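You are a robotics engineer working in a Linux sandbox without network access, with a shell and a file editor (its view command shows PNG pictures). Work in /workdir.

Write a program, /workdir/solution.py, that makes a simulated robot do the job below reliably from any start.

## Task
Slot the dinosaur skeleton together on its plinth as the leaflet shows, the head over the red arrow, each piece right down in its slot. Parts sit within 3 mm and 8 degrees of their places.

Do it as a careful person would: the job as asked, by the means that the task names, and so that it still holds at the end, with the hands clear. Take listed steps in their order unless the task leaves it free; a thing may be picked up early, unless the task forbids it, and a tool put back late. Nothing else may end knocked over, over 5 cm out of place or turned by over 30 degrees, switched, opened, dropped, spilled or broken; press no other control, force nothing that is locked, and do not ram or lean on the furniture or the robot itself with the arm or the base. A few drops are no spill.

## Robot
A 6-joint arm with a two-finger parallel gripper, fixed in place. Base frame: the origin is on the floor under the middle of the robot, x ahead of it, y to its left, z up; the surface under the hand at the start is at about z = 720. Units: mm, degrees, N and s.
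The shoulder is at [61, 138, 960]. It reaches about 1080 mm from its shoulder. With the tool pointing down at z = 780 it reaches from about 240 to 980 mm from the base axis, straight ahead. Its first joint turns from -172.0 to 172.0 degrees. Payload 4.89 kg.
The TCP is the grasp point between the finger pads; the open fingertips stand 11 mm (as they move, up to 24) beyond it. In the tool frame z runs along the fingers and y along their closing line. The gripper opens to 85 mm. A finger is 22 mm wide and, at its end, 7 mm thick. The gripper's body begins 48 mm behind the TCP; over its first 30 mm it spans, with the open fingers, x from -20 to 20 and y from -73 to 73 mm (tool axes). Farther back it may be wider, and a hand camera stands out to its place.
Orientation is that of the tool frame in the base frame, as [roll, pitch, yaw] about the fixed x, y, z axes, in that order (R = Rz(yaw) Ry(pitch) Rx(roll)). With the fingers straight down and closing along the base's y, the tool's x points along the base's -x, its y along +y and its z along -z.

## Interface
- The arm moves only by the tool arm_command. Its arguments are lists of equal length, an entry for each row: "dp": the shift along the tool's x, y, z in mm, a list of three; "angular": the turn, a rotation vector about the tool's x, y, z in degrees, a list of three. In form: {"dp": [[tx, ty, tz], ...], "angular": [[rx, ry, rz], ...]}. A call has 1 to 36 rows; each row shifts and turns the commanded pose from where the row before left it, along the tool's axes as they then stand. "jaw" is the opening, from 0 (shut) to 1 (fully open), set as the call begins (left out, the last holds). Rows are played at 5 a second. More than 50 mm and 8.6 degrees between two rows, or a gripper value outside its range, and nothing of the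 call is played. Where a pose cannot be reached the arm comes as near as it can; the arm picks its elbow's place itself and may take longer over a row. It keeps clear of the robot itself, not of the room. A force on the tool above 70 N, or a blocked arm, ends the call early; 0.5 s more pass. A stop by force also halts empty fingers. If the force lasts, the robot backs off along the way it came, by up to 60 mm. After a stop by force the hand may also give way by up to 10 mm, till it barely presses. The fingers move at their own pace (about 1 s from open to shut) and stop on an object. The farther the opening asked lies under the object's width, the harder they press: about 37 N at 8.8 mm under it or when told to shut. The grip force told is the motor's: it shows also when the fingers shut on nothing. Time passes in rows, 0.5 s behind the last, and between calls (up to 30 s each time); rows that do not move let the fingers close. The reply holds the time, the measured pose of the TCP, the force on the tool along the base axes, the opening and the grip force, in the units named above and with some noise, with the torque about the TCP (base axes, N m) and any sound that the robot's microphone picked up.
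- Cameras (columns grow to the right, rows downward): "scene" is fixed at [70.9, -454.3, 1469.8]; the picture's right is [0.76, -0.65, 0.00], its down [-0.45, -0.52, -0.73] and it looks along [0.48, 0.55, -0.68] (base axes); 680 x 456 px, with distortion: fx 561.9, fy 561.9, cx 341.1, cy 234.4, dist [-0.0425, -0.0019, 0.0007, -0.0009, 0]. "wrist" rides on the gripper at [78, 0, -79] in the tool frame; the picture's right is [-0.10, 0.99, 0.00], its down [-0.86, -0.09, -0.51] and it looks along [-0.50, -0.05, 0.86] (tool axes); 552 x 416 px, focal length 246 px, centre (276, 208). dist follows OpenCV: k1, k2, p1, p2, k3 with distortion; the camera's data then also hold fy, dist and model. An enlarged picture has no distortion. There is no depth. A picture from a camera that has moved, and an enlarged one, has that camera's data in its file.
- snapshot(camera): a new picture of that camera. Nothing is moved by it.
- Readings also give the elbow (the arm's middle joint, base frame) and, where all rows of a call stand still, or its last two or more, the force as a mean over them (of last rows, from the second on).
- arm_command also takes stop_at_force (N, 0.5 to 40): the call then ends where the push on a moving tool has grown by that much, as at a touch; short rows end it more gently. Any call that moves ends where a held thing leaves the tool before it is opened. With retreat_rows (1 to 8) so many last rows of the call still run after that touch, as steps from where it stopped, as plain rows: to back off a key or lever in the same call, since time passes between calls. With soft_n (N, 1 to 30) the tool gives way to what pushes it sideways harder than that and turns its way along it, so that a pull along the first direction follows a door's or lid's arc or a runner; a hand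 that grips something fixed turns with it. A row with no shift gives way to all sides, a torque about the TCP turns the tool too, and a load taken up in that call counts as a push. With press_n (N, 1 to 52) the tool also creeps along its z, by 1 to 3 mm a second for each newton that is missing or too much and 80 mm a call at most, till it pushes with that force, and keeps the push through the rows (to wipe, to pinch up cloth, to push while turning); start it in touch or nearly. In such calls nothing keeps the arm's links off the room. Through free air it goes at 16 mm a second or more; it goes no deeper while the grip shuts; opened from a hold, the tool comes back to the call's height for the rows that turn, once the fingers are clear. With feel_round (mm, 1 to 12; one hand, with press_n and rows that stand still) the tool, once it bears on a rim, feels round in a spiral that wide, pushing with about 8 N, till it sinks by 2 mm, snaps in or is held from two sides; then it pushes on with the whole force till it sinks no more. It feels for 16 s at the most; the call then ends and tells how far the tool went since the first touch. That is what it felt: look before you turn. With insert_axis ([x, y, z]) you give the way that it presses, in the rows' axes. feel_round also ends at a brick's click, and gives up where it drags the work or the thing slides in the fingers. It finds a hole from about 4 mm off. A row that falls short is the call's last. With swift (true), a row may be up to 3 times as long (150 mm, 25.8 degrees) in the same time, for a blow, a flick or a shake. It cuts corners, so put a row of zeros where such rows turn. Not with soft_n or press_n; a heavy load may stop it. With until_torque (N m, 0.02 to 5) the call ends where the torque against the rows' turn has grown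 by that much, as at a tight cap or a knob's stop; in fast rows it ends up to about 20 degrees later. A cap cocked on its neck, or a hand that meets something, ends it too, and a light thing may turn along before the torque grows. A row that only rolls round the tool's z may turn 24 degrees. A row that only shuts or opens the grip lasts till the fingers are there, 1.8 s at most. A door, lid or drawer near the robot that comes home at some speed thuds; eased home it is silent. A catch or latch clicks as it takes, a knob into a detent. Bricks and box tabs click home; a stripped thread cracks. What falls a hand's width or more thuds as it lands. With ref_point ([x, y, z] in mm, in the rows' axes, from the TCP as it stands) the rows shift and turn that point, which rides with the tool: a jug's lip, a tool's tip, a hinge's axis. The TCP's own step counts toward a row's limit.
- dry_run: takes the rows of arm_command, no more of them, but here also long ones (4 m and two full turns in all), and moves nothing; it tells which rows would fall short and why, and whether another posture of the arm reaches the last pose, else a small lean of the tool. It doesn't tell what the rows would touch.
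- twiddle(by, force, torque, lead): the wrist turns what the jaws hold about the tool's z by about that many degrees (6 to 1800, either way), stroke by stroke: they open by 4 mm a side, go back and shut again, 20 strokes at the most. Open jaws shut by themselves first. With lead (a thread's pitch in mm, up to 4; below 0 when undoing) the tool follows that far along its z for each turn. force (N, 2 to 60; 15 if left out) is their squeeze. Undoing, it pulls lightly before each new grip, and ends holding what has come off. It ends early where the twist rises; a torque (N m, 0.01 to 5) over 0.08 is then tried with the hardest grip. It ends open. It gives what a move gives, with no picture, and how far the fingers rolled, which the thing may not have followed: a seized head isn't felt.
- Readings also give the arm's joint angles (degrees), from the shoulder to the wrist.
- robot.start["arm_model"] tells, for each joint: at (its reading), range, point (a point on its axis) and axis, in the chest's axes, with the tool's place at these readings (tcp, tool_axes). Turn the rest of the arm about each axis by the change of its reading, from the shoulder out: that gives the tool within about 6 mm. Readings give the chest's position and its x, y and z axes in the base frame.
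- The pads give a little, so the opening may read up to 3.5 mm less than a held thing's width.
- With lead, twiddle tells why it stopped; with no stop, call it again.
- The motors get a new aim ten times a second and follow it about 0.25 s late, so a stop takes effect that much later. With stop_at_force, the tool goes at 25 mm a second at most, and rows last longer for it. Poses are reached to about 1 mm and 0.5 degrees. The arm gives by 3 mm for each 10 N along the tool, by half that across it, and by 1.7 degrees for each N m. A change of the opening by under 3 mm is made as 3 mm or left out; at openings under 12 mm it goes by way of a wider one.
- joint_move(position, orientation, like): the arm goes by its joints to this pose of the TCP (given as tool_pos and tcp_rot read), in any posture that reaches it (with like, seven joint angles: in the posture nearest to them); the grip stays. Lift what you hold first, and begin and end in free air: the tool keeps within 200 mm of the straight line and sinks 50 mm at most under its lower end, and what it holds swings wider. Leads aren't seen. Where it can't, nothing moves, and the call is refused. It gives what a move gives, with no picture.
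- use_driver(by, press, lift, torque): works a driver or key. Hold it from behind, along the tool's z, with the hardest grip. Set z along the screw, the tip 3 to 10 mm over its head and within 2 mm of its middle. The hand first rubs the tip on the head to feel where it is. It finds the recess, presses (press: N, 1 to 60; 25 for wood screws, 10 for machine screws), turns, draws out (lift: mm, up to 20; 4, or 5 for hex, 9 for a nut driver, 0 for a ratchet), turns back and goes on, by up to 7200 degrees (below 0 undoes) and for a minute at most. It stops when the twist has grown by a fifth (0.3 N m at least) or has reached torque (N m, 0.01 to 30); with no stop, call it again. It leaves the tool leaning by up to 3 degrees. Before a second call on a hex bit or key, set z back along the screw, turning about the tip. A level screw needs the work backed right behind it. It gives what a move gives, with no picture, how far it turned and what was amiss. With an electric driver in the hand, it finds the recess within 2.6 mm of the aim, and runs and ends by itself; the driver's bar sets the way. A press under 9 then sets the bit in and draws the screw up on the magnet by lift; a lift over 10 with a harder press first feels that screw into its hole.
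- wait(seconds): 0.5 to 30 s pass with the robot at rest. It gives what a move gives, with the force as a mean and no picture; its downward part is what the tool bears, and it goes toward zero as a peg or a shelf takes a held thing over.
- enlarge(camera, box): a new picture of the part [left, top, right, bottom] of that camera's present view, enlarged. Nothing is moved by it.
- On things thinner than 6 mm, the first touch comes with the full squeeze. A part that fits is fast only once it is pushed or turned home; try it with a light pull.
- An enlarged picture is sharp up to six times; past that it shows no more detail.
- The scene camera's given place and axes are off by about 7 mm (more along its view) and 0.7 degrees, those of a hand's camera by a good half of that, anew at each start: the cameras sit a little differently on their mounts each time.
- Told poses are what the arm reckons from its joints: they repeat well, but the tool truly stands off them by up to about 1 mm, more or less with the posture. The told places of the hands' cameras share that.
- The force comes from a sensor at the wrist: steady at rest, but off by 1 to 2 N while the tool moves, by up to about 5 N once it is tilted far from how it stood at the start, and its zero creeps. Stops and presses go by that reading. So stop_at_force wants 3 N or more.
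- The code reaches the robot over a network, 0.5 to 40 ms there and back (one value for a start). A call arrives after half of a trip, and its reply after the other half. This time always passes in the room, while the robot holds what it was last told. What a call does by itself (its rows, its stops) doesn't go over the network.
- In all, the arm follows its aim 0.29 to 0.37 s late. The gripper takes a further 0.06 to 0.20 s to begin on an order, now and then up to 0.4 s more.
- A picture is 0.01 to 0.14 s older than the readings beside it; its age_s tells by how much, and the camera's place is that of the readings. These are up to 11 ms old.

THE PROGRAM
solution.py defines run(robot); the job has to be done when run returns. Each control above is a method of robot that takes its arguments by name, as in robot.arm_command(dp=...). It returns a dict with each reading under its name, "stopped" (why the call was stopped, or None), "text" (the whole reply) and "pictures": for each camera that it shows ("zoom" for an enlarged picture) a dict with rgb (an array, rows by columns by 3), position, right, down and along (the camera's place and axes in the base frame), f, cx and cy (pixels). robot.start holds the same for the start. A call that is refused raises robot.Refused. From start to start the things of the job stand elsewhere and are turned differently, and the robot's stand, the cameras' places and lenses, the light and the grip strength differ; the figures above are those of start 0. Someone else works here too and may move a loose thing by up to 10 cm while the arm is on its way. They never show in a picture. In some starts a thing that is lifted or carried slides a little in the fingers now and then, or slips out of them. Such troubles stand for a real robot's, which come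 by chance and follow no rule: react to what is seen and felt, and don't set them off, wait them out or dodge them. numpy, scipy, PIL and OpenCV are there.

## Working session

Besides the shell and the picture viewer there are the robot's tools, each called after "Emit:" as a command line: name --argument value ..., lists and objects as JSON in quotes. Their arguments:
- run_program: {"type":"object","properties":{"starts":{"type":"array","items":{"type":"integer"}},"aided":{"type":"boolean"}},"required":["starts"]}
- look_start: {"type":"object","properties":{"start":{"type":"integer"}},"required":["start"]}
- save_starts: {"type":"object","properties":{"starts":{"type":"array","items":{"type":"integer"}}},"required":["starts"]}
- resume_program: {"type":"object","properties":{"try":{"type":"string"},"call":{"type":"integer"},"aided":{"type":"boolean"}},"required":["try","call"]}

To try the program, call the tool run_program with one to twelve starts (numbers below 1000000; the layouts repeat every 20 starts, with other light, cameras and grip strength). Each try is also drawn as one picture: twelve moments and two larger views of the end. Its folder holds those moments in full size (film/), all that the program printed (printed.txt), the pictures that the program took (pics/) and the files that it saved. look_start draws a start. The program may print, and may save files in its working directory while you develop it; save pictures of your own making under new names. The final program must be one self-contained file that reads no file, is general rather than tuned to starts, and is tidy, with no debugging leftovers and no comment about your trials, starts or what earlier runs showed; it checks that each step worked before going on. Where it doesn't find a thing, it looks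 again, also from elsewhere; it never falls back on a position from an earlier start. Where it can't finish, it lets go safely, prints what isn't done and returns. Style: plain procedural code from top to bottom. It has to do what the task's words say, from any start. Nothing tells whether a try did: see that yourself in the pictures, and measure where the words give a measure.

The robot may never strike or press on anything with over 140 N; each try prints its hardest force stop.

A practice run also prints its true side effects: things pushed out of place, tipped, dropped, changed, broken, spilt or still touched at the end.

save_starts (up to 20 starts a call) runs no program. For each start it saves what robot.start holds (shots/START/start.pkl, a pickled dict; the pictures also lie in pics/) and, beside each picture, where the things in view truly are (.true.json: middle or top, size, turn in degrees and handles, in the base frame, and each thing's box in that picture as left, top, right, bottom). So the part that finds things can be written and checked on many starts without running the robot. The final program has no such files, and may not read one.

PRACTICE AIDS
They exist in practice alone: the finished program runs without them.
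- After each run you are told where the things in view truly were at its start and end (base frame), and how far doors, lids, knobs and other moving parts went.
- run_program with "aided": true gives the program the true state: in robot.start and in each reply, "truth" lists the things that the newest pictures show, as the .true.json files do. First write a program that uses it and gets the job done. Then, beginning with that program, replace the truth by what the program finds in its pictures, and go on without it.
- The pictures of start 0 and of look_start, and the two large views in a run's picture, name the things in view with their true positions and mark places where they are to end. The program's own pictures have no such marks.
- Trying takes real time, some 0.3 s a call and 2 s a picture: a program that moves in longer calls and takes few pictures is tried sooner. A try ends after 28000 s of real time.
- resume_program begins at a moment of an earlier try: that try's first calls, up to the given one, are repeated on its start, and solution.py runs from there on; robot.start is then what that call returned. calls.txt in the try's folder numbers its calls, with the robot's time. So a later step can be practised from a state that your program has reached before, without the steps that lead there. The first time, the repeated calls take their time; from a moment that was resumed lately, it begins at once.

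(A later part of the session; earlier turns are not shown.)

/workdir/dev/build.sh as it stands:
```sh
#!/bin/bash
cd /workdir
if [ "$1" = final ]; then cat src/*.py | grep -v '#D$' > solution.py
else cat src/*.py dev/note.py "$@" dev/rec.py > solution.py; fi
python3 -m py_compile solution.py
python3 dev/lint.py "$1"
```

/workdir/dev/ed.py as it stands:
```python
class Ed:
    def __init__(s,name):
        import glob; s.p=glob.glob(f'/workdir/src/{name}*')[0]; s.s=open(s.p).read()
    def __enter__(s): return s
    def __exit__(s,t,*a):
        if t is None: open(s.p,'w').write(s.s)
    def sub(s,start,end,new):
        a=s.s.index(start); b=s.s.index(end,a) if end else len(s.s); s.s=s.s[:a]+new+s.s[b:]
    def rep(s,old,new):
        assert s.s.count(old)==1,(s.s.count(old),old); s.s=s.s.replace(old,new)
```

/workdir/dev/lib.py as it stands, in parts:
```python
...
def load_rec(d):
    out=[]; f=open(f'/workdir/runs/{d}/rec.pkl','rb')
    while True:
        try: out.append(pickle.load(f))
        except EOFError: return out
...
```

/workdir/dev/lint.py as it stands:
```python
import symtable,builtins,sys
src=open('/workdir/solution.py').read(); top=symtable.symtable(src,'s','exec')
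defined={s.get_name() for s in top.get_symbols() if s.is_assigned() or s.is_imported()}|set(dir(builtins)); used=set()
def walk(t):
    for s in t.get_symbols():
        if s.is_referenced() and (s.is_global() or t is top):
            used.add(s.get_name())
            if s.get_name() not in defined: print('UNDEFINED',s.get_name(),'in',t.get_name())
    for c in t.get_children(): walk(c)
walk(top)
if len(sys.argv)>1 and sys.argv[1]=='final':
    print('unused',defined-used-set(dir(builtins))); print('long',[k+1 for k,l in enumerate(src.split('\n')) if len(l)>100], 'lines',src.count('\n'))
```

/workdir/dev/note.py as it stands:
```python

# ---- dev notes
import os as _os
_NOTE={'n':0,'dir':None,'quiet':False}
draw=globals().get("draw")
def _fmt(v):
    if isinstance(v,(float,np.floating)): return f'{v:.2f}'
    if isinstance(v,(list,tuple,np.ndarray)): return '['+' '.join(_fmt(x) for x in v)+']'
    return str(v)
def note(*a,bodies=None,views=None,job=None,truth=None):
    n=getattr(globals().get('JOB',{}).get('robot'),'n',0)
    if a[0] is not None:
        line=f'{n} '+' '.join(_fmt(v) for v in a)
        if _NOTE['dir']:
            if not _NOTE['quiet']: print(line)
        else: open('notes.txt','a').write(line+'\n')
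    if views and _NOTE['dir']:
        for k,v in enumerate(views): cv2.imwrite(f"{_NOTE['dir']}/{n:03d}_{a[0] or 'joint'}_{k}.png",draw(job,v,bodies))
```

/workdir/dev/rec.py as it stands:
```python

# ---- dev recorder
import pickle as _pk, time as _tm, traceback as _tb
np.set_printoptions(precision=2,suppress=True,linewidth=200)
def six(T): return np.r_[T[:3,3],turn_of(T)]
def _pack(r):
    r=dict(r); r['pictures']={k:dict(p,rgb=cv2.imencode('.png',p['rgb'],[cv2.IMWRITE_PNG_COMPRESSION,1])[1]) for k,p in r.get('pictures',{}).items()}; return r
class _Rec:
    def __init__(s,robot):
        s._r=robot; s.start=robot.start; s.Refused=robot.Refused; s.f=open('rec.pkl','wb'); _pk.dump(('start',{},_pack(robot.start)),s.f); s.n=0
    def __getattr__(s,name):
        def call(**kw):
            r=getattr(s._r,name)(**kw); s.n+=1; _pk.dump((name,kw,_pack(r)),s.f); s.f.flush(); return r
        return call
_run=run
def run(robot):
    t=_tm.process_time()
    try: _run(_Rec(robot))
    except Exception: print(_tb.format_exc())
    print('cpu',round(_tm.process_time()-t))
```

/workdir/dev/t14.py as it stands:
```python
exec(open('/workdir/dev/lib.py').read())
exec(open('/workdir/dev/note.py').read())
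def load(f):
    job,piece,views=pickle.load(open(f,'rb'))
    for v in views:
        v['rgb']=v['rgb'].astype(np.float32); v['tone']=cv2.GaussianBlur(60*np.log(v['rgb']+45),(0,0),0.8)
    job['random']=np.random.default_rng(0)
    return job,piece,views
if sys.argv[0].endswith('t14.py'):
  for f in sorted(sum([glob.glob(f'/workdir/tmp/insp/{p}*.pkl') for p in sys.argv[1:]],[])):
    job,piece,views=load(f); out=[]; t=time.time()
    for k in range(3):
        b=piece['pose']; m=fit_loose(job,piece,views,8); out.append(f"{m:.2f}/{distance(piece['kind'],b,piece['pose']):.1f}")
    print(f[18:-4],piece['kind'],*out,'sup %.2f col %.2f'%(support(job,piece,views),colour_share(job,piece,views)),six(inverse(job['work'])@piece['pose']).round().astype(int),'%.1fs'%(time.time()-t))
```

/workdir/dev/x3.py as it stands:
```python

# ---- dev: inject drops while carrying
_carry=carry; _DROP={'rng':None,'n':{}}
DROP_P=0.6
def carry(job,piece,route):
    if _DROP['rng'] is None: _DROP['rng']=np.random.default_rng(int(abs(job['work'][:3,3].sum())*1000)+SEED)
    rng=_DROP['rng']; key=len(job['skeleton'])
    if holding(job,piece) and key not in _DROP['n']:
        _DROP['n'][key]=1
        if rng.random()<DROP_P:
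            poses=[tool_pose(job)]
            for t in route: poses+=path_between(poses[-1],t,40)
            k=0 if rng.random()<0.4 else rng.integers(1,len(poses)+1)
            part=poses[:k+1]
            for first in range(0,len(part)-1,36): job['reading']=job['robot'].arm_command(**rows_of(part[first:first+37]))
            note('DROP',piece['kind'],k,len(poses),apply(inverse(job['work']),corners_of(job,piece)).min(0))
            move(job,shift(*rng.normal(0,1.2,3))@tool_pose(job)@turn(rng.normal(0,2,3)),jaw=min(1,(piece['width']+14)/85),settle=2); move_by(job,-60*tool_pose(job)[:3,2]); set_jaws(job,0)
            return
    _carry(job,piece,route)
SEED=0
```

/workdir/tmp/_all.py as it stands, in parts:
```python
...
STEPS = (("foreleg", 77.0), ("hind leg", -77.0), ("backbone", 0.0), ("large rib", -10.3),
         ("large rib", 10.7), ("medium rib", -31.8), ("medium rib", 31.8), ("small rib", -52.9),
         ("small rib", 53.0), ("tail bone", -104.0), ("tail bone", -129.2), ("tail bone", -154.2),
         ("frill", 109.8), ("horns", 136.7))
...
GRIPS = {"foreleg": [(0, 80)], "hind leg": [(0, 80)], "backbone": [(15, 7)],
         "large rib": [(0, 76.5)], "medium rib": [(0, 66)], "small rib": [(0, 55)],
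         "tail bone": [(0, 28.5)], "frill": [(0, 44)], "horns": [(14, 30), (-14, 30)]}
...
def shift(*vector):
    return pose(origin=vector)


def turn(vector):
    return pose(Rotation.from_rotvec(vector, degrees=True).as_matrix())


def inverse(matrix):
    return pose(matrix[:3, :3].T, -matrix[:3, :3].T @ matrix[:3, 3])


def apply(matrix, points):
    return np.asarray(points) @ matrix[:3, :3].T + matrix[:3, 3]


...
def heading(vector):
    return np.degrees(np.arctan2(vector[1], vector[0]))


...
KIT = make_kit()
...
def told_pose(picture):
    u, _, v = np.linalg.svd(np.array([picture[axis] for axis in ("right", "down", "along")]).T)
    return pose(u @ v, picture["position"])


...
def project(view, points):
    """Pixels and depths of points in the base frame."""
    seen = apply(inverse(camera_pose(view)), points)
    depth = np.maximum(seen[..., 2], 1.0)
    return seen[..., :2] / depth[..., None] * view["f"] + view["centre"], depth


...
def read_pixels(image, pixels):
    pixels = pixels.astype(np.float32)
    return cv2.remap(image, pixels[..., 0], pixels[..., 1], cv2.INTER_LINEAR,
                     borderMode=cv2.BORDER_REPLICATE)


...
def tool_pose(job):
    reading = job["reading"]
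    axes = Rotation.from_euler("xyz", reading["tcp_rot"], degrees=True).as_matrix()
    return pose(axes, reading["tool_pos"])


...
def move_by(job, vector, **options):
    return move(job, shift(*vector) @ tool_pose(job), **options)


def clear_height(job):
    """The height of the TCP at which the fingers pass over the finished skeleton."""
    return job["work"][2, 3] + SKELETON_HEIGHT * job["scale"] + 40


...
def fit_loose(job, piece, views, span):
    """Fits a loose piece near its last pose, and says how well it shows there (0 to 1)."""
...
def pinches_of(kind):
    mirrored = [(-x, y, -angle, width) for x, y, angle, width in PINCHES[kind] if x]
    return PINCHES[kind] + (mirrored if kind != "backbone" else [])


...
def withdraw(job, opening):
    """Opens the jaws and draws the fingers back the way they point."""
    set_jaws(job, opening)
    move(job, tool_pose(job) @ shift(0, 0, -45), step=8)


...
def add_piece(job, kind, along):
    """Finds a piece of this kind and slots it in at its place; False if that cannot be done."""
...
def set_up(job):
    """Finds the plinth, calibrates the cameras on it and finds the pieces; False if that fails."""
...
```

```bash
cd /workdir && cat > tmp/q.py <<'EOF'
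exec(open('/workdir/dev/t14.py').read())
ims=[]
for n in ('034_start3_0283','034_start18_0334'):
    job,piece,views=load(f'/workdir/tmp/insp/{n}.pkl')
    for k in range(2): fit_loose(job,piece,views,8)
    W=job['work']; P=inverse(W)@piece['pose']; s=job['scale']
    P=W@shift(*P[:2,3],5.97*s)@turn((heading(P[:3,1])-90)*Z)
    for v in views:
        g=np.dstack([*np.meshgrid(np.arange(-32,32,0.125),np.arange(60,-6,-0.125)),np.zeros((528,512))])
        im=read_pixels(v['rgb'],project(v,apply(P,g*s))[0]).clip(0,255).astype(np.uint8)[:,:,::-1].copy()
        gr=im[:,:,1]; m=gr>(np.percentile(gr,90)+np.percentile(gr,30))/2
        c=max(cv2.findContours(m.astype(np.uint8),0,1)[0],key=len)
        a=cv2.approxPolyDP(c,3,True)[:,0]*(0.125,-0.125)+(-32,60); print(' '.join('%.1f,%.1f'%tuple(p) for p in a))
        o=(KIT['horns']['outline']-(-32,60))/(0.125,-0.125); cv2.polylines(im,[np.round(o).astype(np.int32)],True,(0,0,255),1)
        ims.append(im)
cv2.imwrite('tmp/m.png',np.vstack([np.hstack(ims[:3]),np.hstack(ims[3:])]))
EOF
python3 tmp/q.py
```

```text
24.2,54.4 21.5,54.9 19.9,54.4 13.9,36.9 4.9,28.5 -1.4,28.2 -7.0,28.8 -16.6,37.5 -21.9,53.4 -22.9,54.2 -25.9,54.1 -26.8,53.4 -24.9,33.2 -16.2,18.1 -13.6,0.9 -8.0,0.6 -5.6,1.1 -4.1,3.2 -4.1,13.0 2.5,12.9 2.5,3.6 4.2,0.9 11.0,0.6 12.5,1.1 14.5,17.5 23.4,33.8 24.9,53.6
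24.5,53.9 21.2,54.1 20.2,53.6 14.6,36.8 4.6,28.0 -6.0,28.0 -16.0,36.6 -21.6,53.1 -22.9,53.9 -26.2,53.4 -26.6,51.9 -24.9,33.4 -16.1,17.5 -14.0,2.0 -13.1,0.1 -6.1,0.0 -5.2,0.5 -3.6,2.8 -3.6,12.2 -1.8,12.6 2.6,12.4 2.8,3.2 4.8,0.2 11.6,0.1 13.0,1.0 14.8,17.0 23.4,32.8 25.1,52.5
24.6,53.6 21.9,53.9 20.2,52.9 14.6,36.4 5.6,28.0 2.0,27.6 -6.1,27.8 -15.4,35.8 -16.6,38.1 -21.5,52.9 -22.4,53.5 -25.2,53.5 -26.2,52.8 -24.5,32.8 -15.8,17.2 -13.9,2.6 -12.9,-0.1 -5.2,0.1 -3.5,2.5 -3.5,11.9 -1.5,12.5 2.9,12.1 3.0,2.9 5.0,0.1 11.9,0.0 13.0,0.6 14.9,16.6 23.8,33.4 25.2,51.8
-25.4,53.8 -26.1,51.8 -24.5,32.6 -15.6,16.6 -13.6,0.1 -12.6,-0.4 -5.4,-0.1 -3.5,2.9 -3.5,11.9 2.2,12.2 2.9,11.9 2.9,2.4 4.5,-0.1 12.5,-0.2 13.2,1.0 15.0,16.8 23.9,32.8 25.5,49.2 25.4,52.9 23.8,53.6 21.0,53.6 14.9,36.1 6.9,28.6 4.5,27.4 -6.8,28.4 -8.2,29.4 -16.0,36.9 -21.5,53.1
-25.4,53.4 -25.9,51.4 -24.4,33.4 -15.5,17.0 -13.5,0.5 -11.9,-0.2 -5.5,-0.2 -3.2,2.8 -3.2,12.0 2.6,12.4 3.1,11.4 3.0,2.8 4.8,0.1 12.6,-0.1 13.2,0.4 15.2,16.8 24.0,32.4 25.8,52.8 23.9,53.8 22.0,53.6 20.9,52.9 15.2,36.5 7.1,28.9 5.0,27.6 -3.9,27.6 -6.2,28.1 -15.5,36.6 -20.9,52.9 -22.0,53.8
-25.2,53.0 -25.6,51.1 -24.0,32.2 -15.4,17.1 -13.1,-0.1 -5.1,-0.4 -3.1,2.2 -3.0,11.9 2.9,12.1 3.4,11.6 3.2,2.5 5.2,-0.4 13.0,-0.4 13.6,0.4 15.8,17.0 24.2,32.2 26.1,51.1 25.8,52.9 24.9,53.4 22.1,53.4 21.1,52.6 15.8,36.6 6.4,27.8 -5.0,27.4 -8.0,29.4 -15.0,35.9 -20.6,52.5 -22.4,53.5
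```

View /workdir/tmp/m.png

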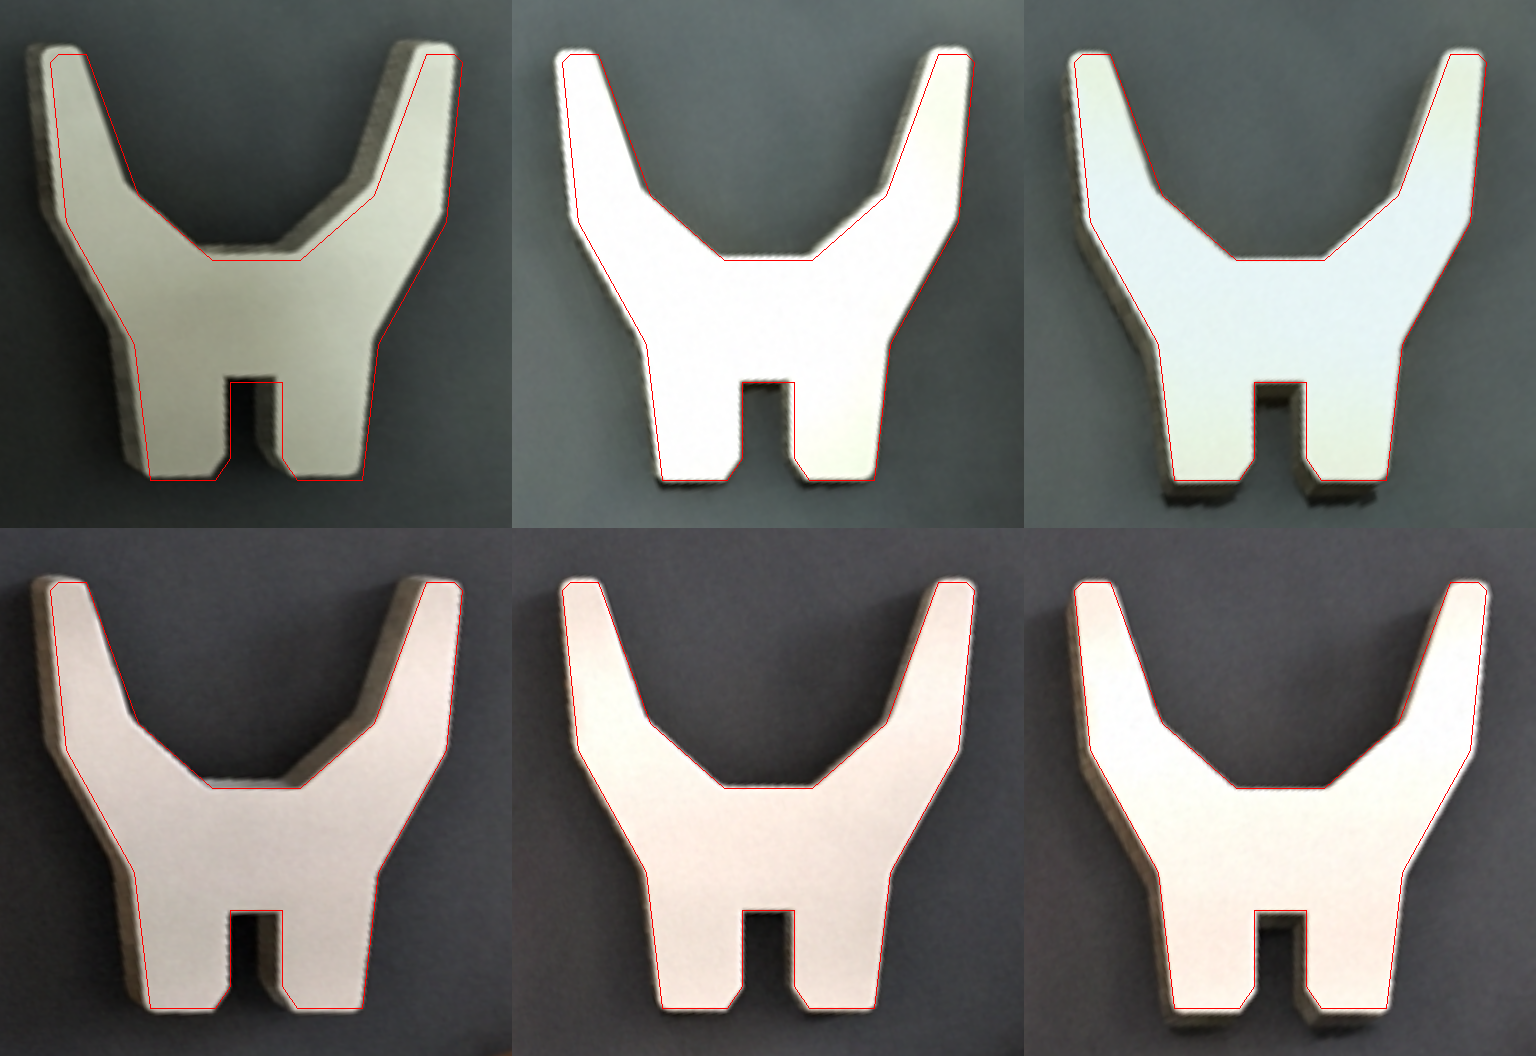

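```bash
cd /workdir && cat > tmp/e.py <<'EOF'
import sys; sys.path.insert(0,'/workdir/dev')
from ed import Ed
with Ed('20') as e:
    e.rep(', (19.3, 35, -12, 9)]',']')
with Ed('70') as e:
    e.rep('swing - 2.5 if swing','swing - 4.5 if swing')
    e.rep('''    holds += product([pinch[:2] for pinch in pinches_of(kind)], range(-180, 180, 20), [False])''','''    points = GRIPS[kind] + [(x, y) for x, y, _, width in pinches_of(kind) if width < 40]
    holds += product(points, range(-180, 180, 20), [False])''')
with Ed('90') as e:
    e.sub('def run(robot):',None,'''def leave(job):
    """Sets down whatever is still in the fingers, and lifts the hand clear."""
    if job["reading"]["gripper_force"] > 10 and job["reading"]["opening"] > 2:
        move_by(job, (job["work"][2, 3] + 25 - tool_pose(job)[2, 3]) * Z, step=4, stop_at_force=4)
        withdraw(job, min(job["reading"]["opening"] + 12, 85))
    move_by(job, (clear_height(job) + 60 - tool_pose(job)[2, 3]) * Z)


def run(robot):
    job = {"robot": robot, "reading": robot.start, "skeleton": [], "loose": [],
           "random": np.random.default_rng(0)}
    globals()["JOB"] = job  #D
    job["hand camera"] = inverse(tool_pose(job)) @ told_pose(robot.start["pictures"]["wrist"])
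    steps = list(STEPS)
    try:
        if set_up(job):
            while steps and add_piece(job, *steps[0]):
                steps.pop(0)
        else:
            print("The plinth could not be found and measured.")
    except robot.Refused as refusal:
        print("The robot refused a call:", refusal)
    if job["skeleton"]:
        leave(job)
    if steps:
        print("Not slotted in:", ", ".join(kind for kind, _ in steps))
''')
EOF
python3 tmp/e.py && dev/build.sh dev/x3.py && cp -r src tmp/src_037; rm -rf runs/02*/pics runs/03[0-6]*/pics
```

```text
(no output)
```

Emit:
run_program --starts '[3,4,6,17]' --aided true

```text
start 3: the program ran to its end; ended at 2034 s after 1149 calls; force stops 1, the hardest at 90 N; side effects: none; picture: runs/037_start3/film.png
truly, at the start (base frame, mm): hind leg piece middle [614.0, 68.0, 772.0], turned -92.0 degrees; foreleg piece middle [597.0, -314.0, 772.0], turned 88.0 degrees; backbone middle [765.0, -73.0, 752.0], turned 88.0 degrees; small rib middle [618.0, 162.0, 753.0], turned -93.0 degrees; medium rib middle [594.0, -377.0, 759.0], turned 88.0 degrees; large rib middle [617.0, 131.0, 764.0], turned -92.0 degrees; large rib middle [592.0, -440.0, 764.0], turned 88.0 degrees; medium rib middle [621.0, 225.0, 759.0], turned 88.0 degrees; small rib middle [599.0, -283.0, 753.0], turned 88.0 degrees; tail bone middle [615.0, 99.0, 740.0], turned 88.0 degrees; tail bone middle [619.0, 194.0, 740.0], turned 88.0 degrees; tail bone middle [593.0, -408.0, 740.0], turned 89.0 degrees; neck frill middle [723.0, -390.0, 754.0], turned 88.0 degrees; horn piece middle [595.0, -346.0, 747.0], turned -93.0 degrees
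truly, at the end (base frame, mm): hind leg piece middle [653.0, -84.0, 775.0], turned -136.0 degrees; foreleg piece middle [592.0, -223.0, 772.0], turned 43.0 degrees; backbone middle [682.0, -207.0, 759.0], turned -138.0 degrees; small rib middle [646.0, -248.0, 769.0], turned -137.0 degrees; medium rib middle [660.0, -234.0, 765.0], turned 42.0 degrees; large rib middle [673.0, -219.0, 761.0], turned -138.0 degrees; large rib middle [689.0, -205.0, 756.0], turned 38.0 degrees; medium rib middle [706.0, -195.0, 751.0], turned 39.0 degrees; small rib middle [721.0, -184.0, 746.0], turned 41.0 degrees; tail bone middle [757.0, -180.0, 731.0], turned 152.0 degrees; tail bone middle [619.0, 194.0, 740.0], turned 88.0 degrees; tail bone middle [804.0, -50.0, 719.0], turned -3.0 degrees; neck frill middle [723.0, -390.0, 754.0], turned 88.0 degrees; horn piece middle [595.0, -346.0, 747.0], turned -92.0 degrees; leaflet middle [936.0, -223.0, 843.0], turned -88.0 degrees; black work board middle [648.0, -109.0, 722.0], turned -92.0 degrees
Not slotted in: tail bone, tail bone, tail bone, frill, horns
cpu 833

start 4: the program ran to its end; ended at 2031 s after 1113 calls; force stops 0; side effects: none; picture: runs/037_start4/film.png
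truly, at the start (base frame, mm): hind leg piece middle [600.0, 233.0, 780.0], turned 94.0 degrees; foreleg piece middle [632.0, -235.0, 780.0], turned 94.0 degrees; backbone middle [768.0, 39.0, 756.0], turned 104.0 degrees; small rib middle [598.0, 266.0, 760.0], turned 94.0 degrees; medium rib middle [636.0, -301.0, 766.0], turned 94.0 degrees; large rib middle [604.0, 167.0, 772.0], turned 94.0 degrees; large rib middle [616.0, -363.0, 770.0], turned 88.0 degrees; medium rib middle [593.0, 332.0, 766.0], turned 94.0 degrees; small rib middle [630.0, -202.0, 760.0], turned 94.0 degrees; tail bone middle [602.0, 200.0, 746.0], turned 94.0 degrees; tail bone middle [596.0, 299.0, 746.0], turned 94.0 degrees; tail bone middle [639.0, -334.0, 746.0], turned 94.0 degrees; neck frill middle [773.0, -299.0, 761.0], turned 94.0 degrees; horn piece middle [633.0, -268.0, 753.0], turned 94.0 degrees; dinosaur plinth middle [666.0, -14.0, 733.0], turned -86.0 degrees; black work board middle [661.0, -14.0, 727.0], turned -86.0 degrees
truly, at the end (base frame, mm): hind leg piece middle [661.0, 63.0, 783.0], turned 94.0 degrees; foreleg piece middle [671.0, -92.0, 783.0], turned 94.0 degrees; backbone middle [666.0, -9.0, 826.0], turned -86.0 degrees; small rib middle [670.0, -67.0, 835.0], turned 96.0 degrees; medium rib middle [664.0, 18.0, 834.0], turned 93.0 degrees; large rib middle [667.0, -25.0, 830.0], turned 94.0 degrees; large rib middle [666.0, -3.0, 830.0], turned -86.0 degrees; medium rib middle [668.0, -46.0, 833.0], turned 94.0 degrees; small rib middle [663.0, 39.0, 836.0], turned 94.0 degrees; tail bone middle [658.0, 116.0, 828.0], turned 93.0 degrees; tail bone middle [656.0, 141.0, 820.0], turned 94.0 degrees; tail bone middle [659.0, 91.0, 835.0], turned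 94.0 degrees; neck frill middle [772.0, -80.0, 726.0], turned -111.0 degrees; horn piece middle [633.0, -268.0, 753.0], turned 94.0 degrees; leaflet middle [959.0, 35.0, 847.0], turned -80.0 degrees; dinosaur plinth middle [666.0, -14.0, 733.0], turned -86.0 degrees
Not slotted in: frill, horns
cpu 785

start 6: the program ran to its end; ended at 2942 s after 1629 calls; force stops 0; side effects: none; picture: runs/037_start6/film.png
truly, at the start (base frame, mm): hind leg piece middle [498.0, 286.0, 779.0], turned 91.0 degrees; foreleg piece middle [502.0, -167.0, 779.0], turned 91.0 degrees; backbone middle [663.0, 68.0, 756.0], turned 98.0 degrees; small rib middle [497.0, 318.0, 761.0], turned 91.0 degrees; medium rib middle [503.0, -231.0, 766.0], turned 91.0 degrees; large rib middle [498.0, 223.0, 771.0], turned 91.0 degrees; large rib middle [503.0, -294.0, 771.0], turned 91.0 degrees; medium rib middle [497.0, 382.0, 766.0], turned 91.0 degrees; small rib middle [502.0, -135.0, 761.0], turned 91.0 degrees; tail bone middle [498.0, 254.0, 747.0], turned 91.0 degrees; tail bone middle [497.0, 350.0, 747.0], turned 91.0 degrees; tail bone middle [503.0, -262.0, 747.0], turned 91.0 degrees; neck frill middle [634.0, -237.0, 762.0], turned 91.0 degrees; horn piece middle [501.0, -199.0, 754.0], turned 88.0 degrees
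truly, at the end (base frame, mm): hind leg piece middle [555.0, 118.0, 783.0], turned 89.0 degrees; foreleg piece middle [553.0, -35.0, 782.0], turned 89.0 degrees; backbone middle [555.0, 41.0, 838.0], turned -91.0 degrees; small rib middle [553.0, -16.0, 837.0], turned 90.0 degrees; medium rib middle [553.0, 4.0, 839.0], turned 90.0 degrees; large rib middle [554.0, 47.0, 843.0], turned 89.0 degrees; large rib middle [554.0, 25.0, 839.0], turned 90.0 degrees; medium rib middle [554.0, 66.0, 850.0], turned -91.0 degrees; small rib middle [554.0, 86.0, 855.0], turned 90.0 degrees; tail bone middle [556.0, 160.0, 859.0], turned 89.0 degrees; tail bone middle [557.0, 186.0, 856.0], turned 89.0 degrees; tail bone middle [554.0, 135.0, 862.0], turned 89.0 degrees; neck frill middle [550.0, -73.0, 844.0], turned 91.0 degrees; horn piece middle [565.0, -103.0, 847.0], turned 90.0 degrees; leaflet middle [839.0, -35.0, 849.0], turned -83.0 degrees; dinosaur plinth middle [554.0, 43.0, 734.0], turned -91.0 degrees
Not slotted in: horns
cpu 1276

start 17: the program ran to its end; ended at 2741 s after 1547 calls; force stops 0; side effects: none; picture: runs/037_start17/film.png
truly, at the start (base frame, mm): hind leg piece middle [544.0, -403.0, 781.0], turned 92.0 degrees; foreleg piece middle [540.0, -268.0, 781.0], turned 92.0 degrees; backbone middle [695.0, 8.0, 757.0], turned 82.0 degrees; small rib middle [526.0, 243.0, 761.0], turned 92.0 degrees; medium rib middle [542.0, -336.0, 767.0], turned 92.0 degrees; large rib middle [528.0, 142.0, 773.0], turned 92.0 degrees; large rib middle [527.0, 209.0, 773.0], turned 92.0 degrees; medium rib middle [528.0, 330.0, 764.0], turned 89.0 degrees; small rib middle [539.0, -235.0, 761.0], turned 92.0 degrees; tail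 bone middle [528.0, 175.0, 747.0], turned 92.0 degrees; tail bone middle [525.0, 276.0, 747.0], turned -86.0 degrees; tail bone middle [543.0, -369.0, 747.0], turned 92.0 degrees; neck frill middle [680.0, -340.0, 762.0], turned 92.0 degrees; horn piece middle [539.0, -302.0, 754.0], turned 92.0 degrees; dinosaur plinth middle [583.0, -45.0, 734.0], turned -88.0 degrees; black work board middle [578.0, -45.0, 728.0], turned -88.0 degrees
truly, at the end (base frame, mm): hind leg piece middle [581.0, 33.0, 784.0], turned 91.0 degrees; foreleg piece middle [585.0, -125.0, 784.0], turned 92.0 degrees; backbone middle [583.0, -41.0, 828.0], turned -89.0 degrees; small rib middle [582.0, 9.0, 838.0], turned 91.0 degrees; medium rib middle [584.0, -79.0, 835.0], turned 91.0 degrees; large rib middle [583.0, -35.0, 832.0], turned 90.0 degrees; large rib middle [583.0, -58.0, 832.0], turned 92.0 degrees; medium rib middle [582.0, -13.0, 836.0], turned 92.0 degrees; small rib middle [584.0, -101.0, 837.0], turned 92.0 degrees; tail bone middle [580.0, 61.0, 838.0], turned 91.0 degrees; tail bone middle [580.0, 112.0, 822.0], turned -90.0 degrees; tail bone middle [580.0, 87.0, 830.0], turned -89.0 degrees; neck frill middle [586.0, -159.0, 854.0], turned 91.0 degrees; horn piece middle [586.0, -186.0, 847.0], turned -89.0 degrees; dinosaur plinth middle [583.0, -46.0, 734.0], turned -89.0 degrees; black work board middle [578.0, -45.0, 728.0], turned -88.0 degrees
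cpu 1202
```

```bash
cd /workdir && python3 dev/dr.py 037 230; python3 dev/score.py 037
```

```text
== 037_start17
  44 foreleg: F0/0 DROP(-88,-223,30) x34 stock @89(-49,-193,16 t35 m97) f10/57 up down @110(74,319,0 t88 m99) F0/0 up OK
  140 hind: F0/0 DROP(-203,-143,31) x21 stock @184(-154,-143,-3 t90 m97) F0/0 up OK
  214 backbone: F1/0 DROP(78,-155,71) x35 stock @260(135,54,16 t8 m92) E26/23 up down @283(3,15,119 t1 m93) F8/56 up OK
  343 large: F0/0 DROP(-97,187,29) x20 stock @388(-49,194,16 t6 m94) E12/29 up down @409(74,318,0 t89 m98) F0/0 up OK
  440 large: F0/0 DROP(59,88,30) x36 stock @484(108,89,0 t90 m97) F0/0 up OK
  515 medium: F0/0 DROP(5,374,30) x46 stock @559(43,377,0 t90 m97) F0/0 up OK
  590 medium: F0/0 LOST @601(-48,-290,3 t90 m91) F0/0 up OK
  663 small: F0/0 DROP(-81,-185,30) x50 stock @708(-50,-185,16 t4 m88) E11/44 up down x44 stock @760(78,312,4 t0 m90) E26/20 up down @783(-74,-59,4 t0 m93) E10/35+ up down x31 stock @847(91,164,3 t0 m93) E11/35 up down @867(77,319,0
  898 tail: F0/0 DROP(-69,221,31) @912(-51,221,3 t90 m95) F0/0 up OK
  953 tail: F0/0 DROP(-174,-156,31) x20 stock @999(-147,-117,3 t0 m95) E24/0 up down @1021(61,302,2 t1 m87) E9/48+ up down @1045(-114,-58,0 t90 m91) F0/0 up OK
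  1217 frill: F0/0 DROP(59,-115,134) x28 stock @1263(108,-117,14 t90 m92) F2/11 up OK
  1316 horns: F0/0 DROP(-73,-259,30) @1330(-38,-262,4 t89 m68) stock @1359(-41,-259,13 t90 m96) F0/0 LOST x40 stock @1401(-30,-255,17 t1 m84) E26/35 up down @1424(74,291,3 t2 m88) E9/49 up down SHORT SHORT @1448(-113,-127,0 t90 m95)
== 037_start3
  44 foreleg: F0/0 DROP(-37,-74,47) x22 stock @90(3,-84,25 t6 m95) E10/54 up down @111(-105,-114,-3 t89 m82) F1/0 up OK
  169 backbone: F1/0 DROP(110,-153,31) @183(111,45,30 t90 m90) F1/0 up OK
  243 large: F0/0 DROP(-198,-126,30) x22 stock @287(-155,-125,-4 t90 m98) F0/0 up OK
  381 medium: F0/0 DROP(-83,-271,30) x43 stock @426(-46,-272,11 t49 m98) F2/43 up OK
  489 small: F0/0 DROP(-76,270,30) @503(-45,270,2 t90 m97) F0/0 up OK
  535 tail: F0/0 DROP(-79,-302,30) x61 stock @581(-62,-301,20 t90 m69) @587(-29,-301,20 t90 m71) f8/53 up down @606(66,287,-1 t88 m73) F0/0 up x62 stock @695(-46,207,2 t90 m93) F0/0 up @769(16,99,93 t89 m90) F3/7 up SHORT SHORT x6 s
== 037_start4
  44 foreleg: F0/0 DROP(-88,-217,30) x57 stock @87(-47,-218,8 t83 m98) F0/0 up OK
  208 large: F0/0 DROP(-160,9,145) x27 stock @254(-116,11,2 t0 m90) E9/35 up down @275(74,308,-1 t90 m93) F0/0 up OK
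  306 large: F0/0 DROP(-181,185,30) x22 stock @352(-128,182,2 t90 m95) F0/15 up OK
  385 medium: F0/0 DROP(-155,32,30) x32 stock @429(-116,30,0 t89 m95) F0/0 up OK
  460 medium: F0/0 DROP(-88,349,30) @474(-49,350,3 t90 m97) F0/0 up OK
  569 tail: F0/0 DROP(-68,-317,31) @583(-49,-317,3 t90 m94) F0/0 up OK
  639 tail: F0/0 DROP(-68,217,30) @653(-49,217,3 t90 m93) F0/0 up OK
  825 frill: F0/0 DROP(45,-112,135) x34 stock @871(123,-101,3 t0 m90) E26/35 @884(123,-101,3 t0 m87) E28/20 @897(123,-101,2 t0 m89) E30/20 @910(123,-101,3 t0 m88) E36/20 @923(123,-101,2 t0 m90) E36/20 @936(123,-101,2 t0 m90) E37/35 
== 037_start6
  44 foreleg: F0/0 DROP(-192,-81,30) x24 stock @88(-154,-81,-3 t90 m98) F0/0 up OK
  147 backbone: F1/0 LOST @159(118,28,28 t90 m88) F1/0 up OK
  206 large: F0/0 DROP(-192,10,29) x24 stock @250(-152,9,-4 t90 m98) F0/0 up OK
  281 large: F0/0 DROP(-200,-106,31) x32 stock @325(-158,-106,-4 t90 m99) F0/0 LOST @336(-163,-106,-4 t90 m98) F0/0 up OK
  368 medium: F0/0 DROP(-85,339,31) x49 stock @413(-48,353,15 t33 m98) E9/52 up down x32 stock @464(68,304,3 t11 m88) E8/37 up down @484(58,180,0 t89 m98) F1/0 up OK
  516 medium: F0/0 DROP(-85,-275,30) @530(-48,-274,4 t89 m96) F0/0 up OK
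  561 small: F0/0 DROP(-77,-179,30) x57 stock @606(-47,-180,8 t87 m95) F0/11 up OK
  637 small: stock @668(91,315,3 t1 m96) E14/36 up down @688(-107,-107,0 t90 m98) F0/0 up OK
  968 frill: F0/0 DROP(40,-282,30) @982(85,-282,2 t89 m97) F0/0 up OK
  1049 horns: F0/0 DROP(-20,-135,125) x12 stock x57 @1101(-3,-128,5 t73 m71) f20/49 SHORT SHORT @1114(10,-128,5 t73 m80) f22/47 SHORT @1129(20,-128,6 t73 m82) f41/51 x56 stock x43 x32 @1186(-29,-128,6 t70 m77) f9/46 empty @1200(-39,
037_start17 worst 1.3  | rock 0 5 14 0 16 | lifts 38 enters 14 regrips 7 reseats 7 inspects 51
037_start3 worst 282.9 fo77[-6.9 57.7 -3.4]85 ba0[-4.5 108.8 -57.2]107 la-10[15.7 111.1 -59.3]105 la11[-4.4 111.1 -59.1]105 me-32[-4.1 116.8 -72.9]110 me32[-4.9 112.9 -58.1]107 | rock 5 4 | lifts 23 enters 12 regrips 4 reseats 4 inspects 44
037_start4 worst 165.3 fr110[-37.6 101.1 -125.2]90 ho137[113.1 -50.6 -90.9]1 | rock 2 2 14 | lifts 21 enters 12 regrips 6 reseats 6 inspects 45
037_start6 worst 38.6 fo77[3.0 0.4 -0.2]3 ba0[6.6 1.0 14.3]11 la-10[6.0 -0.1 15.1]15 la11[7.6 0.3 11.4]11 me-32[8.0 -0.4 18.5]12 me32[8.0 -0.3 8.3]10 | rock 1 12 14 2 | lifts 26 enters 13 regrips 7 reseats 7 inspects 78
```

```bash
cd /workdir && awk '$1>=535 && $1<=800' runs/037_start3/notes.txt | grep -v "push\|route\|  bb" | cut -c1-150
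```

```text
535 inspect tail bone 0.86 0.94 [-45.24 -301.44 2.10 89.92 1.06 0.89]
535 plan 0.01 True 5.97 22.00 lean 0.00 0.38 yaw -1.27 -2.46 [0.56 99.25 180.95]
539 seen 0.85 0.64
540   touch False [0.25 -0.01 -0.32 -0.10 -0.20 0.03] [0.20 0.00 -0.90]
541 grip 5.60 33.00 [0.30 0.00 -0.70] [0.25 -0.01 -0.32 -0.10 -0.20 0.03]
542   up 5.60 [-0.50 0.80 -1.20]
543 DROP tail bone 1 33 [-78.96 -301.70 30.02]
546 lift 0.00 [-60.08 -301.05 140.87] 
550 inspect tail bone 0.86 0.61 [-45.70 -300.50 3.72 93.07 0.17 -1.95]
553 plinth [0.95 0.91] [-0.16 0.01 -0.08 -0.03]
575 stock 5 [fr85 ho82 ta83 ta81 ta64]
581 inspect tail bone 0.76 0.69 [-61.53 -301.47 20.40 72.08 64.14 -63.74]
587 inspect tail bone 0.75 0.71 [-28.81 -301.25 19.56 68.28 -71.18 71.19]
587 plan 8.45 False 5.97 22.00 lean 52.54 40.00 yaw -2.43 42.49 [82.74 304.74 75.81]
591 seen 0.65 0.56
592   touch True [-0.51 -0.25 -2.59 -0.01 0.13 0.28] [3.20 0.00 -2.50]
594 grip 5.60 32.90 [3.10 0.50 -2.20] [0.03 0.21 -3.46 -0.03 0.13 0.34]
595   up 5.60 [2.60 0.50 -2.70]
597 lift 5.60 [82.05 304.25 74.37] 
599 inhand [0.61 0.62] [-3.80 4.76 -0.45 1.02 0.18 -12.60]
600 down [0.07 -1.06 7.91] [0.54 1.02 -0.13] [-1.90 0.70 -1.40]
606 inspect tail bone 0.75 0.73 [66.08 286.69 -1.22 84.72 39.47 32.42]
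606 plan 0.46 True 5.97 22.00 lean 0.00 3.55 yaw 43.44 -2.49 [-1.03 99.41 180.82]
610 seen 0.85 0.63
611   touch False [-0.76 -0.25 0.25 -0.20 0.30 -0.06] [0.80 0.40 -1.00]
612 grip 5.60 33.30 [0.60 0.50 -0.90] [-0.76 -0.25 0.15 -0.20 0.30 -0.06]
613   up 5.60 [0.50 1.00 -2.40]
614 lift 5.60 [-1.16 99.31 180.57] 
616 plinth [0.95 0.94] [-0.18 0.21 0.00 0.02]
618 joint tail bone [0.70 0.38] [1.98 3.20 -0.08 0.02 -0.01 8.72]
618 joint backbone [0.92 0.95] [0.14 0.06 0.01 0.14 -0.06 0.09]
620   enter [0.11 12.67 0.00] [0.45 2.00 -0.92] -0.03 
635   ease [-0.36 9.48 1.04] [1.38 3.62 -0.34] 3.48 
640 plinth [0.94 0.80] [0.63 -0.05 0.06 -0.01]
642 BACK [1.08 8.42 -0.47] [1.30 0.52 0.11]
642   leg [-0.06 -0.10 1.40] [-0.40 0.33 0.00] [0.92 0.91]
645   regrip 5.60 [0.20 -0.50 -1.00]
645   entered [0.44 0.56 7.49] [0.20 -0.50 -1.00] 
646   reseat [0.84 -0.54 -1.01] [-0.10 -0.50 9.60] 
648   centred [0.54 -0.44 -0.91] [0.80 -0.70 3.40]
652 plinth [0.91 0.79] [-0.15 -0.02 -0.22 -0.01]
654 BACK [0.01 0.18 -0.03] [0.01 1.08 0.10]
657 CHECK tail bone [0.07 10.75 0.45] [-5.25 2.15 2.94] [0.36 0.44]
659 plinth [0.91 0.93] [-0.34 0.04 0.09 -0.01]
662 CHECK tail bone [0.12 10.38 -0.72] [-2.16 3.58 3.27] [0.41 0.39]
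666 inspect tail bone 0.75 0.62 [1.43 100.82 98.49 90.34 0.30 1.43]
669 plinth [0.92 0.91] [0.29 -0.04 0.09 -0.01]
691 stock 5 [fr84 ho82 ta83 ta80]
695 inspect tail bone 0.83 0.93 [-45.83 206.72 1.96 0.33 -127.29 -127.25]
695 plan 0.00 True 5.97 22.00 lean 0.00 0.45 yaw -2.35 -2.49 [0.40 99.38 181.34]
699 seen 0.88 0.50
700   touch False [-0.39 0.00 -0.06 -0.00 -0.20 -0.35] [0.20 0.80 -1.70]
701 grip 5.60 33.00 [0.40 0.80 -1.60] [-0.39 0.00 -0.06 -0.00 -0.20 -0.35]
702   up 5.60 [0.50 1.30 -1.40]
703 lift 5.60 [0.17 98.77 180.87] 
705 plinth [0.89 0.95] [-0.33 -0.05 -0.19 0.01]
707 joint tail bone [0.61 0.92] [0.34 0.67 0.23 -0.15 -0.01 0.38]
707 joint backbone [0.93 0.90] [0.22 0.02 -0.05 -0.38 -0.08 0.17]
709   enter [1.30 31.93 -0.62] [2.07 2.92 -0.10] -0.15 stopped in row 6: the force on the tool changed by
712 plinth [0.94 0.94] [0.14 -0.21 0.18 0.02]
714 joint tail bone [0.66 0.90] [-0.28 0.52 0.16 -0.17 0.01 -0.86]
714 joint backbone [0.91 0.90] [0.76 0.08 0.20 -0.40 0.29 0.24]
716   enter [-1.80 10.00 -0.30] [1.18 1.12 -0.05] 0.09 
736   ease [2.99 0.83 0.19] [0.81 5.72 -2.12] 3.17 
741 plinth [0.84 0.78] [-0.03 -2.00 0.05 0.94]
743 BACK [0.43 11.01 -1.78] [0.81 0.52 0.32]
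743   leg [0.36 -0.08 0.72] [-0.86 0.52 -0.00] [0.86 0.93]
746   regrip 5.60 [1.30 0.60 -0.50]
748   entered [3.13 2.00 11.55] [0.30 1.20 -0.90] stopped in row 6: the force on the tool changed by
749   reseat [0.93 -0.90 0.55] [-1.50 -0.20 12.80] 
751   centred [0.73 -0.50 0.65] [1.80 -1.60 3.90]
755 plinth [0.91 0.78] [-0.02 -0.13 -0.04 -0.02]
757 BACK [0.38 0.07 0.07] [0.38 0.94 0.20]
760 CHECK tail bone [-0.06 -0.08 0.09] [6.16 -0.03 1.46] [0.30 0.30]
762 plinth [0.91 0.93] [-0.70 0.14 -0.15 -0.01]
765 CHECK tail bone [0.06 -3.00 0.41] [5.08 -0.83 0.76] [0.34 0.29]
769 inspect tail bone 0.83 0.90 [15.85 99.40 92.75 89.15 -19.39 16.25]
769 plan 3.02 True 5.97 22.00 lean 7.36 30.02 yaw -4.32 -1.31 [8.13 100.20 177.79]
773 seen 0.92 0.47
774   touch False [0.39 -0.11 0.28 -0.18 -0.32 0.13] [0.10 1.00 -0.80]
775 grip 5.60 33.30 [-0.10 0.30 -0.90] [0.37 -0.22 0.38 -0.38 0.08 0.13]
776   up 5.60 [0.10 0.70 -2.80]
777 lift 6.50 [7.91 100.31 177.27] 
779 plinth [0.15 0.23] [-6.49 -10.42 0.13 2.70]
788 SHORT [out of reach, approached as far as the arm can: row 24 (row 24: joint 6 at its end (1 is at the shoulder); short by 8.0 mm and 8.0 degrees)
789 SHORT [out of reach, approached as far as the arm can: row 2 (row 2: joint 6 at its end (1 is at the shoulder); short by 4.0 mm and 6.0 degrees)]
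791 plinth [0.56 0.71] [-7.14 -0.47 0.07 -0.33]
793 joint tail bone [0.22 0.38] [8.57 -5.02 -0.12 0.06 0.01 9.05]
793 joint backbone [0.62 0.23] [-0.01 0.07 -0.58 1.66 0.06 -0.04]
798 inspect tail bone 0.83 0.06 [-21.44 -50.67 146.47 91.94 -28.13 -22.33]
```

```bash
cd /workdir && cat > dev/pics.py <<'EOF'
# pics.py RUN:call,call ... -> tmp/m.png
import sys,pickle,cv2,numpy as np
ims=[]
for a in sys.argv[1:]:
    d,ns=a.split(':'); ns=list(map(int,ns.split(','))); f=open(f'/workdir/runs/{d}/rec.pkl','rb'); got={}
    for n in range(max(ns)+1):
        name,kw,r=pickle.load(f)
        if n in ns and r.get('pictures'):
            im=cv2.imdecode(list(r['pictures'].values())[0]['rgb'],1)[:,:,::-1]; im=(255*(cv2.resize(im,(552,416))/255.)**0.75).astype(np.uint8)
            cv2.putText(im,f'{d} {n}',(4,14),0,0.5,(0,255,255),1); got[n]=im
    ims+=[got[n] for n in ns if n in got]
while len(ims)%3 and len(ims)>3: ims.append(0*ims[0])
cv2.imwrite('/workdir/tmp/m.png',np.vstack([np.hstack(ims[i:i+3]) for i in range(0,len(ims),3)]))
EOF
python3 dev/pics.py 037_start3:548,550,583 037_start4:867,869,871 037_start6:1097,1099,1101; awk '$1>=871 && $1<=925' runs/037_start4/notes.txt | grep -v "push\|route\|  bb" | cut -c1-150; awk '$1>=1101 && $1<=1215' runs/037_start6/notes.txt | grep -v "push\|route\|  bb" | cut -c1-150
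```

```text
871 inspect frill 0.77 0.90 [123.17 -100.90 2.54 57.48 -170.28 0.13]
871 plan 26.27 False 70.64 81.64 lean 35.29 35.00 yaw 41.22 -41.09 [73.98 308.73 49.83]
875 seen 0.97 0.24
876   touch True [-0.18 0.70 -5.89 0.20 0.01 0.02] [-0.80 -0.60 0.40]
884 inspect frill 0.77 0.87 [123.23 -100.88 2.62 57.50 -170.26 0.03]
884 plan 28.27 False 70.64 81.64 lean 20.28 20.00 yaw 41.25 -41.09 [73.38 309.33 49.19]
888 seen 0.97 0.29
889   touch True [-0.16 0.30 -8.01 0.13 -0.08 -0.13] [-1.40 0.10 0.70]
897 inspect frill 0.77 0.89 [123.33 -100.91 2.32 57.56 -170.35 0.03]
897 plan 30.34 False 76.70 85 lean 20.18 20.00 yaw 10.24 -72.09 [72.42 307.33 47.33]
901 seen 0.92 0.57
902   touch True [0.33 0.22 -14.35 -0.14 0.32 0.21] [-0.70 -0.90 0.10]
910 inspect frill 0.77 0.88 [123.17 -100.92 2.51 57.48 -170.26 0.13]
910 plan 36.17 False 79.73 85 lean 20.02 20.00 yaw 131.17 48.91 [82.64 318.63 46.29]
914 seen 0.92 0.47
915   touch True [0.38 0.11 -16.01 -0.17 -0.18 0.01] [1.40 -0.30 0.60]
923 inspect frill 0.77 0.90 [123.41 -100.93 2.10 57.62 -170.49 0.12]
923 plan 36.33 False 79.73 85 lean 19.94 20.00 yaw -48.75 -131.09 [82.64 318.63 46.29]
1101 inspect horns 0.60 0.71 [-2.71 -127.84 5.31 -61.86 46.06 62.72]
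1101 plan 19.53 False 5.97 22.00 lean 49.11 40.00 yaw -7.09 -44.50 [90.32 281.68 85.03]
1105 SHORT [out of reach, approached as far as the arm can: row 13 (row 13: the arm would meet the robot's body; short by 16.0 mm and 0.0 degrees)]
1107 seen 0.36 0.41
1108 SHORT [out of reach, approached as far as the arm can: row 2 (row 2: the arm would meet the robot's body; short by 20.0 mm and 0.0 degrees)]
1114 inspect horns 0.60 0.80 [10.43 -127.57 4.74 -61.52 47.60 64.29]
1114 plan 21.52 False 5.97 22.00 lean 47.11 40.00 yaw -6.62 -44.50 [90.32 281.68 85.03]
1119 seen 0.46 0.55
1120   touch True [-0.92 0.16 -17.36 0.11 -0.02 -0.26] [1.50 1.20 -0.40]
1123 SHORT [out of reach, approached as far as the arm can: row 1 (row 1: the arm would meet the robot's body; short by 9.0 mm and 0.0 degrees)]
1129 inspect horns 0.60 0.82 [19.95 -128.04 5.94 -62.78 45.29 61.05]
1129 plan 40.53 False 5.97 22.00 lean 50.62 40.00 yaw -7.23 -44.50 [86.44 285.56 60.22]
1134 seen 0.47 0.38
1135   touch True [-0.16 0.02 -30.36 -0.08 -0.08 0.45] [1.70 1.30 -0.90]
1143 inspect horns 0.60 0.56 [16.94 -124.81 4.61 -65.40 54.25 63.36]
1146 plinth [0.94 0.89] [-0.02 0.33 -0.04 0.09]
1168 stock 1 [ho60]
1174 inspect horns 0.66 0.43 [59.27 -128.76 0.45 -66.61 69.39 74.78]
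1180 inspect horns 0.63 0.32 [22.19 -146.41 9.05 -22.66 9.11 82.82]
1186 inspect horns 0.56 0.77 [-28.81 -127.95 5.51 87.83 76.73 -54.07]
1186 plan 9.08 False 5.97 22.00 lean 45.81 40.00 yaw 8.17 0.50 [42.94 300.00 77.73]
1190 seen 0.91 0.19
1191   touch False [-0.20 0.90 -0.16 0.07 0.15 -0.09] [3.20 -2.60 2.70]
1192 grip 0.00 30.50 [1.70 1.60 15.40] [1.50 2.70 -2.63 -0.66 0.18 0.09]
1200 inspect horns 0.56 0.84 [-38.58 -127.45 4.27 73.88 92.90 -68.08]
1200 plan 28.07 False 5.97 13.00 lean 45.80 40.00 yaw 7.45 0.50 [46.09 300.00 85.03]
1204 seen 0.86 0.07
1205   touch True [-0.13 -0.09 -19.17 -0.02 0.30 0.12] [2.50 -1.90 1.50]
1213 inspect horns 0.56 0.80 [-39.60 -128.33 7.25 71.29 95.78 -70.29]
1213 plan 37.35 False 5.97 22.00 lean 37.17 54.07 yaw -4.70 30.41 [87.26 325.85 63.22]
```

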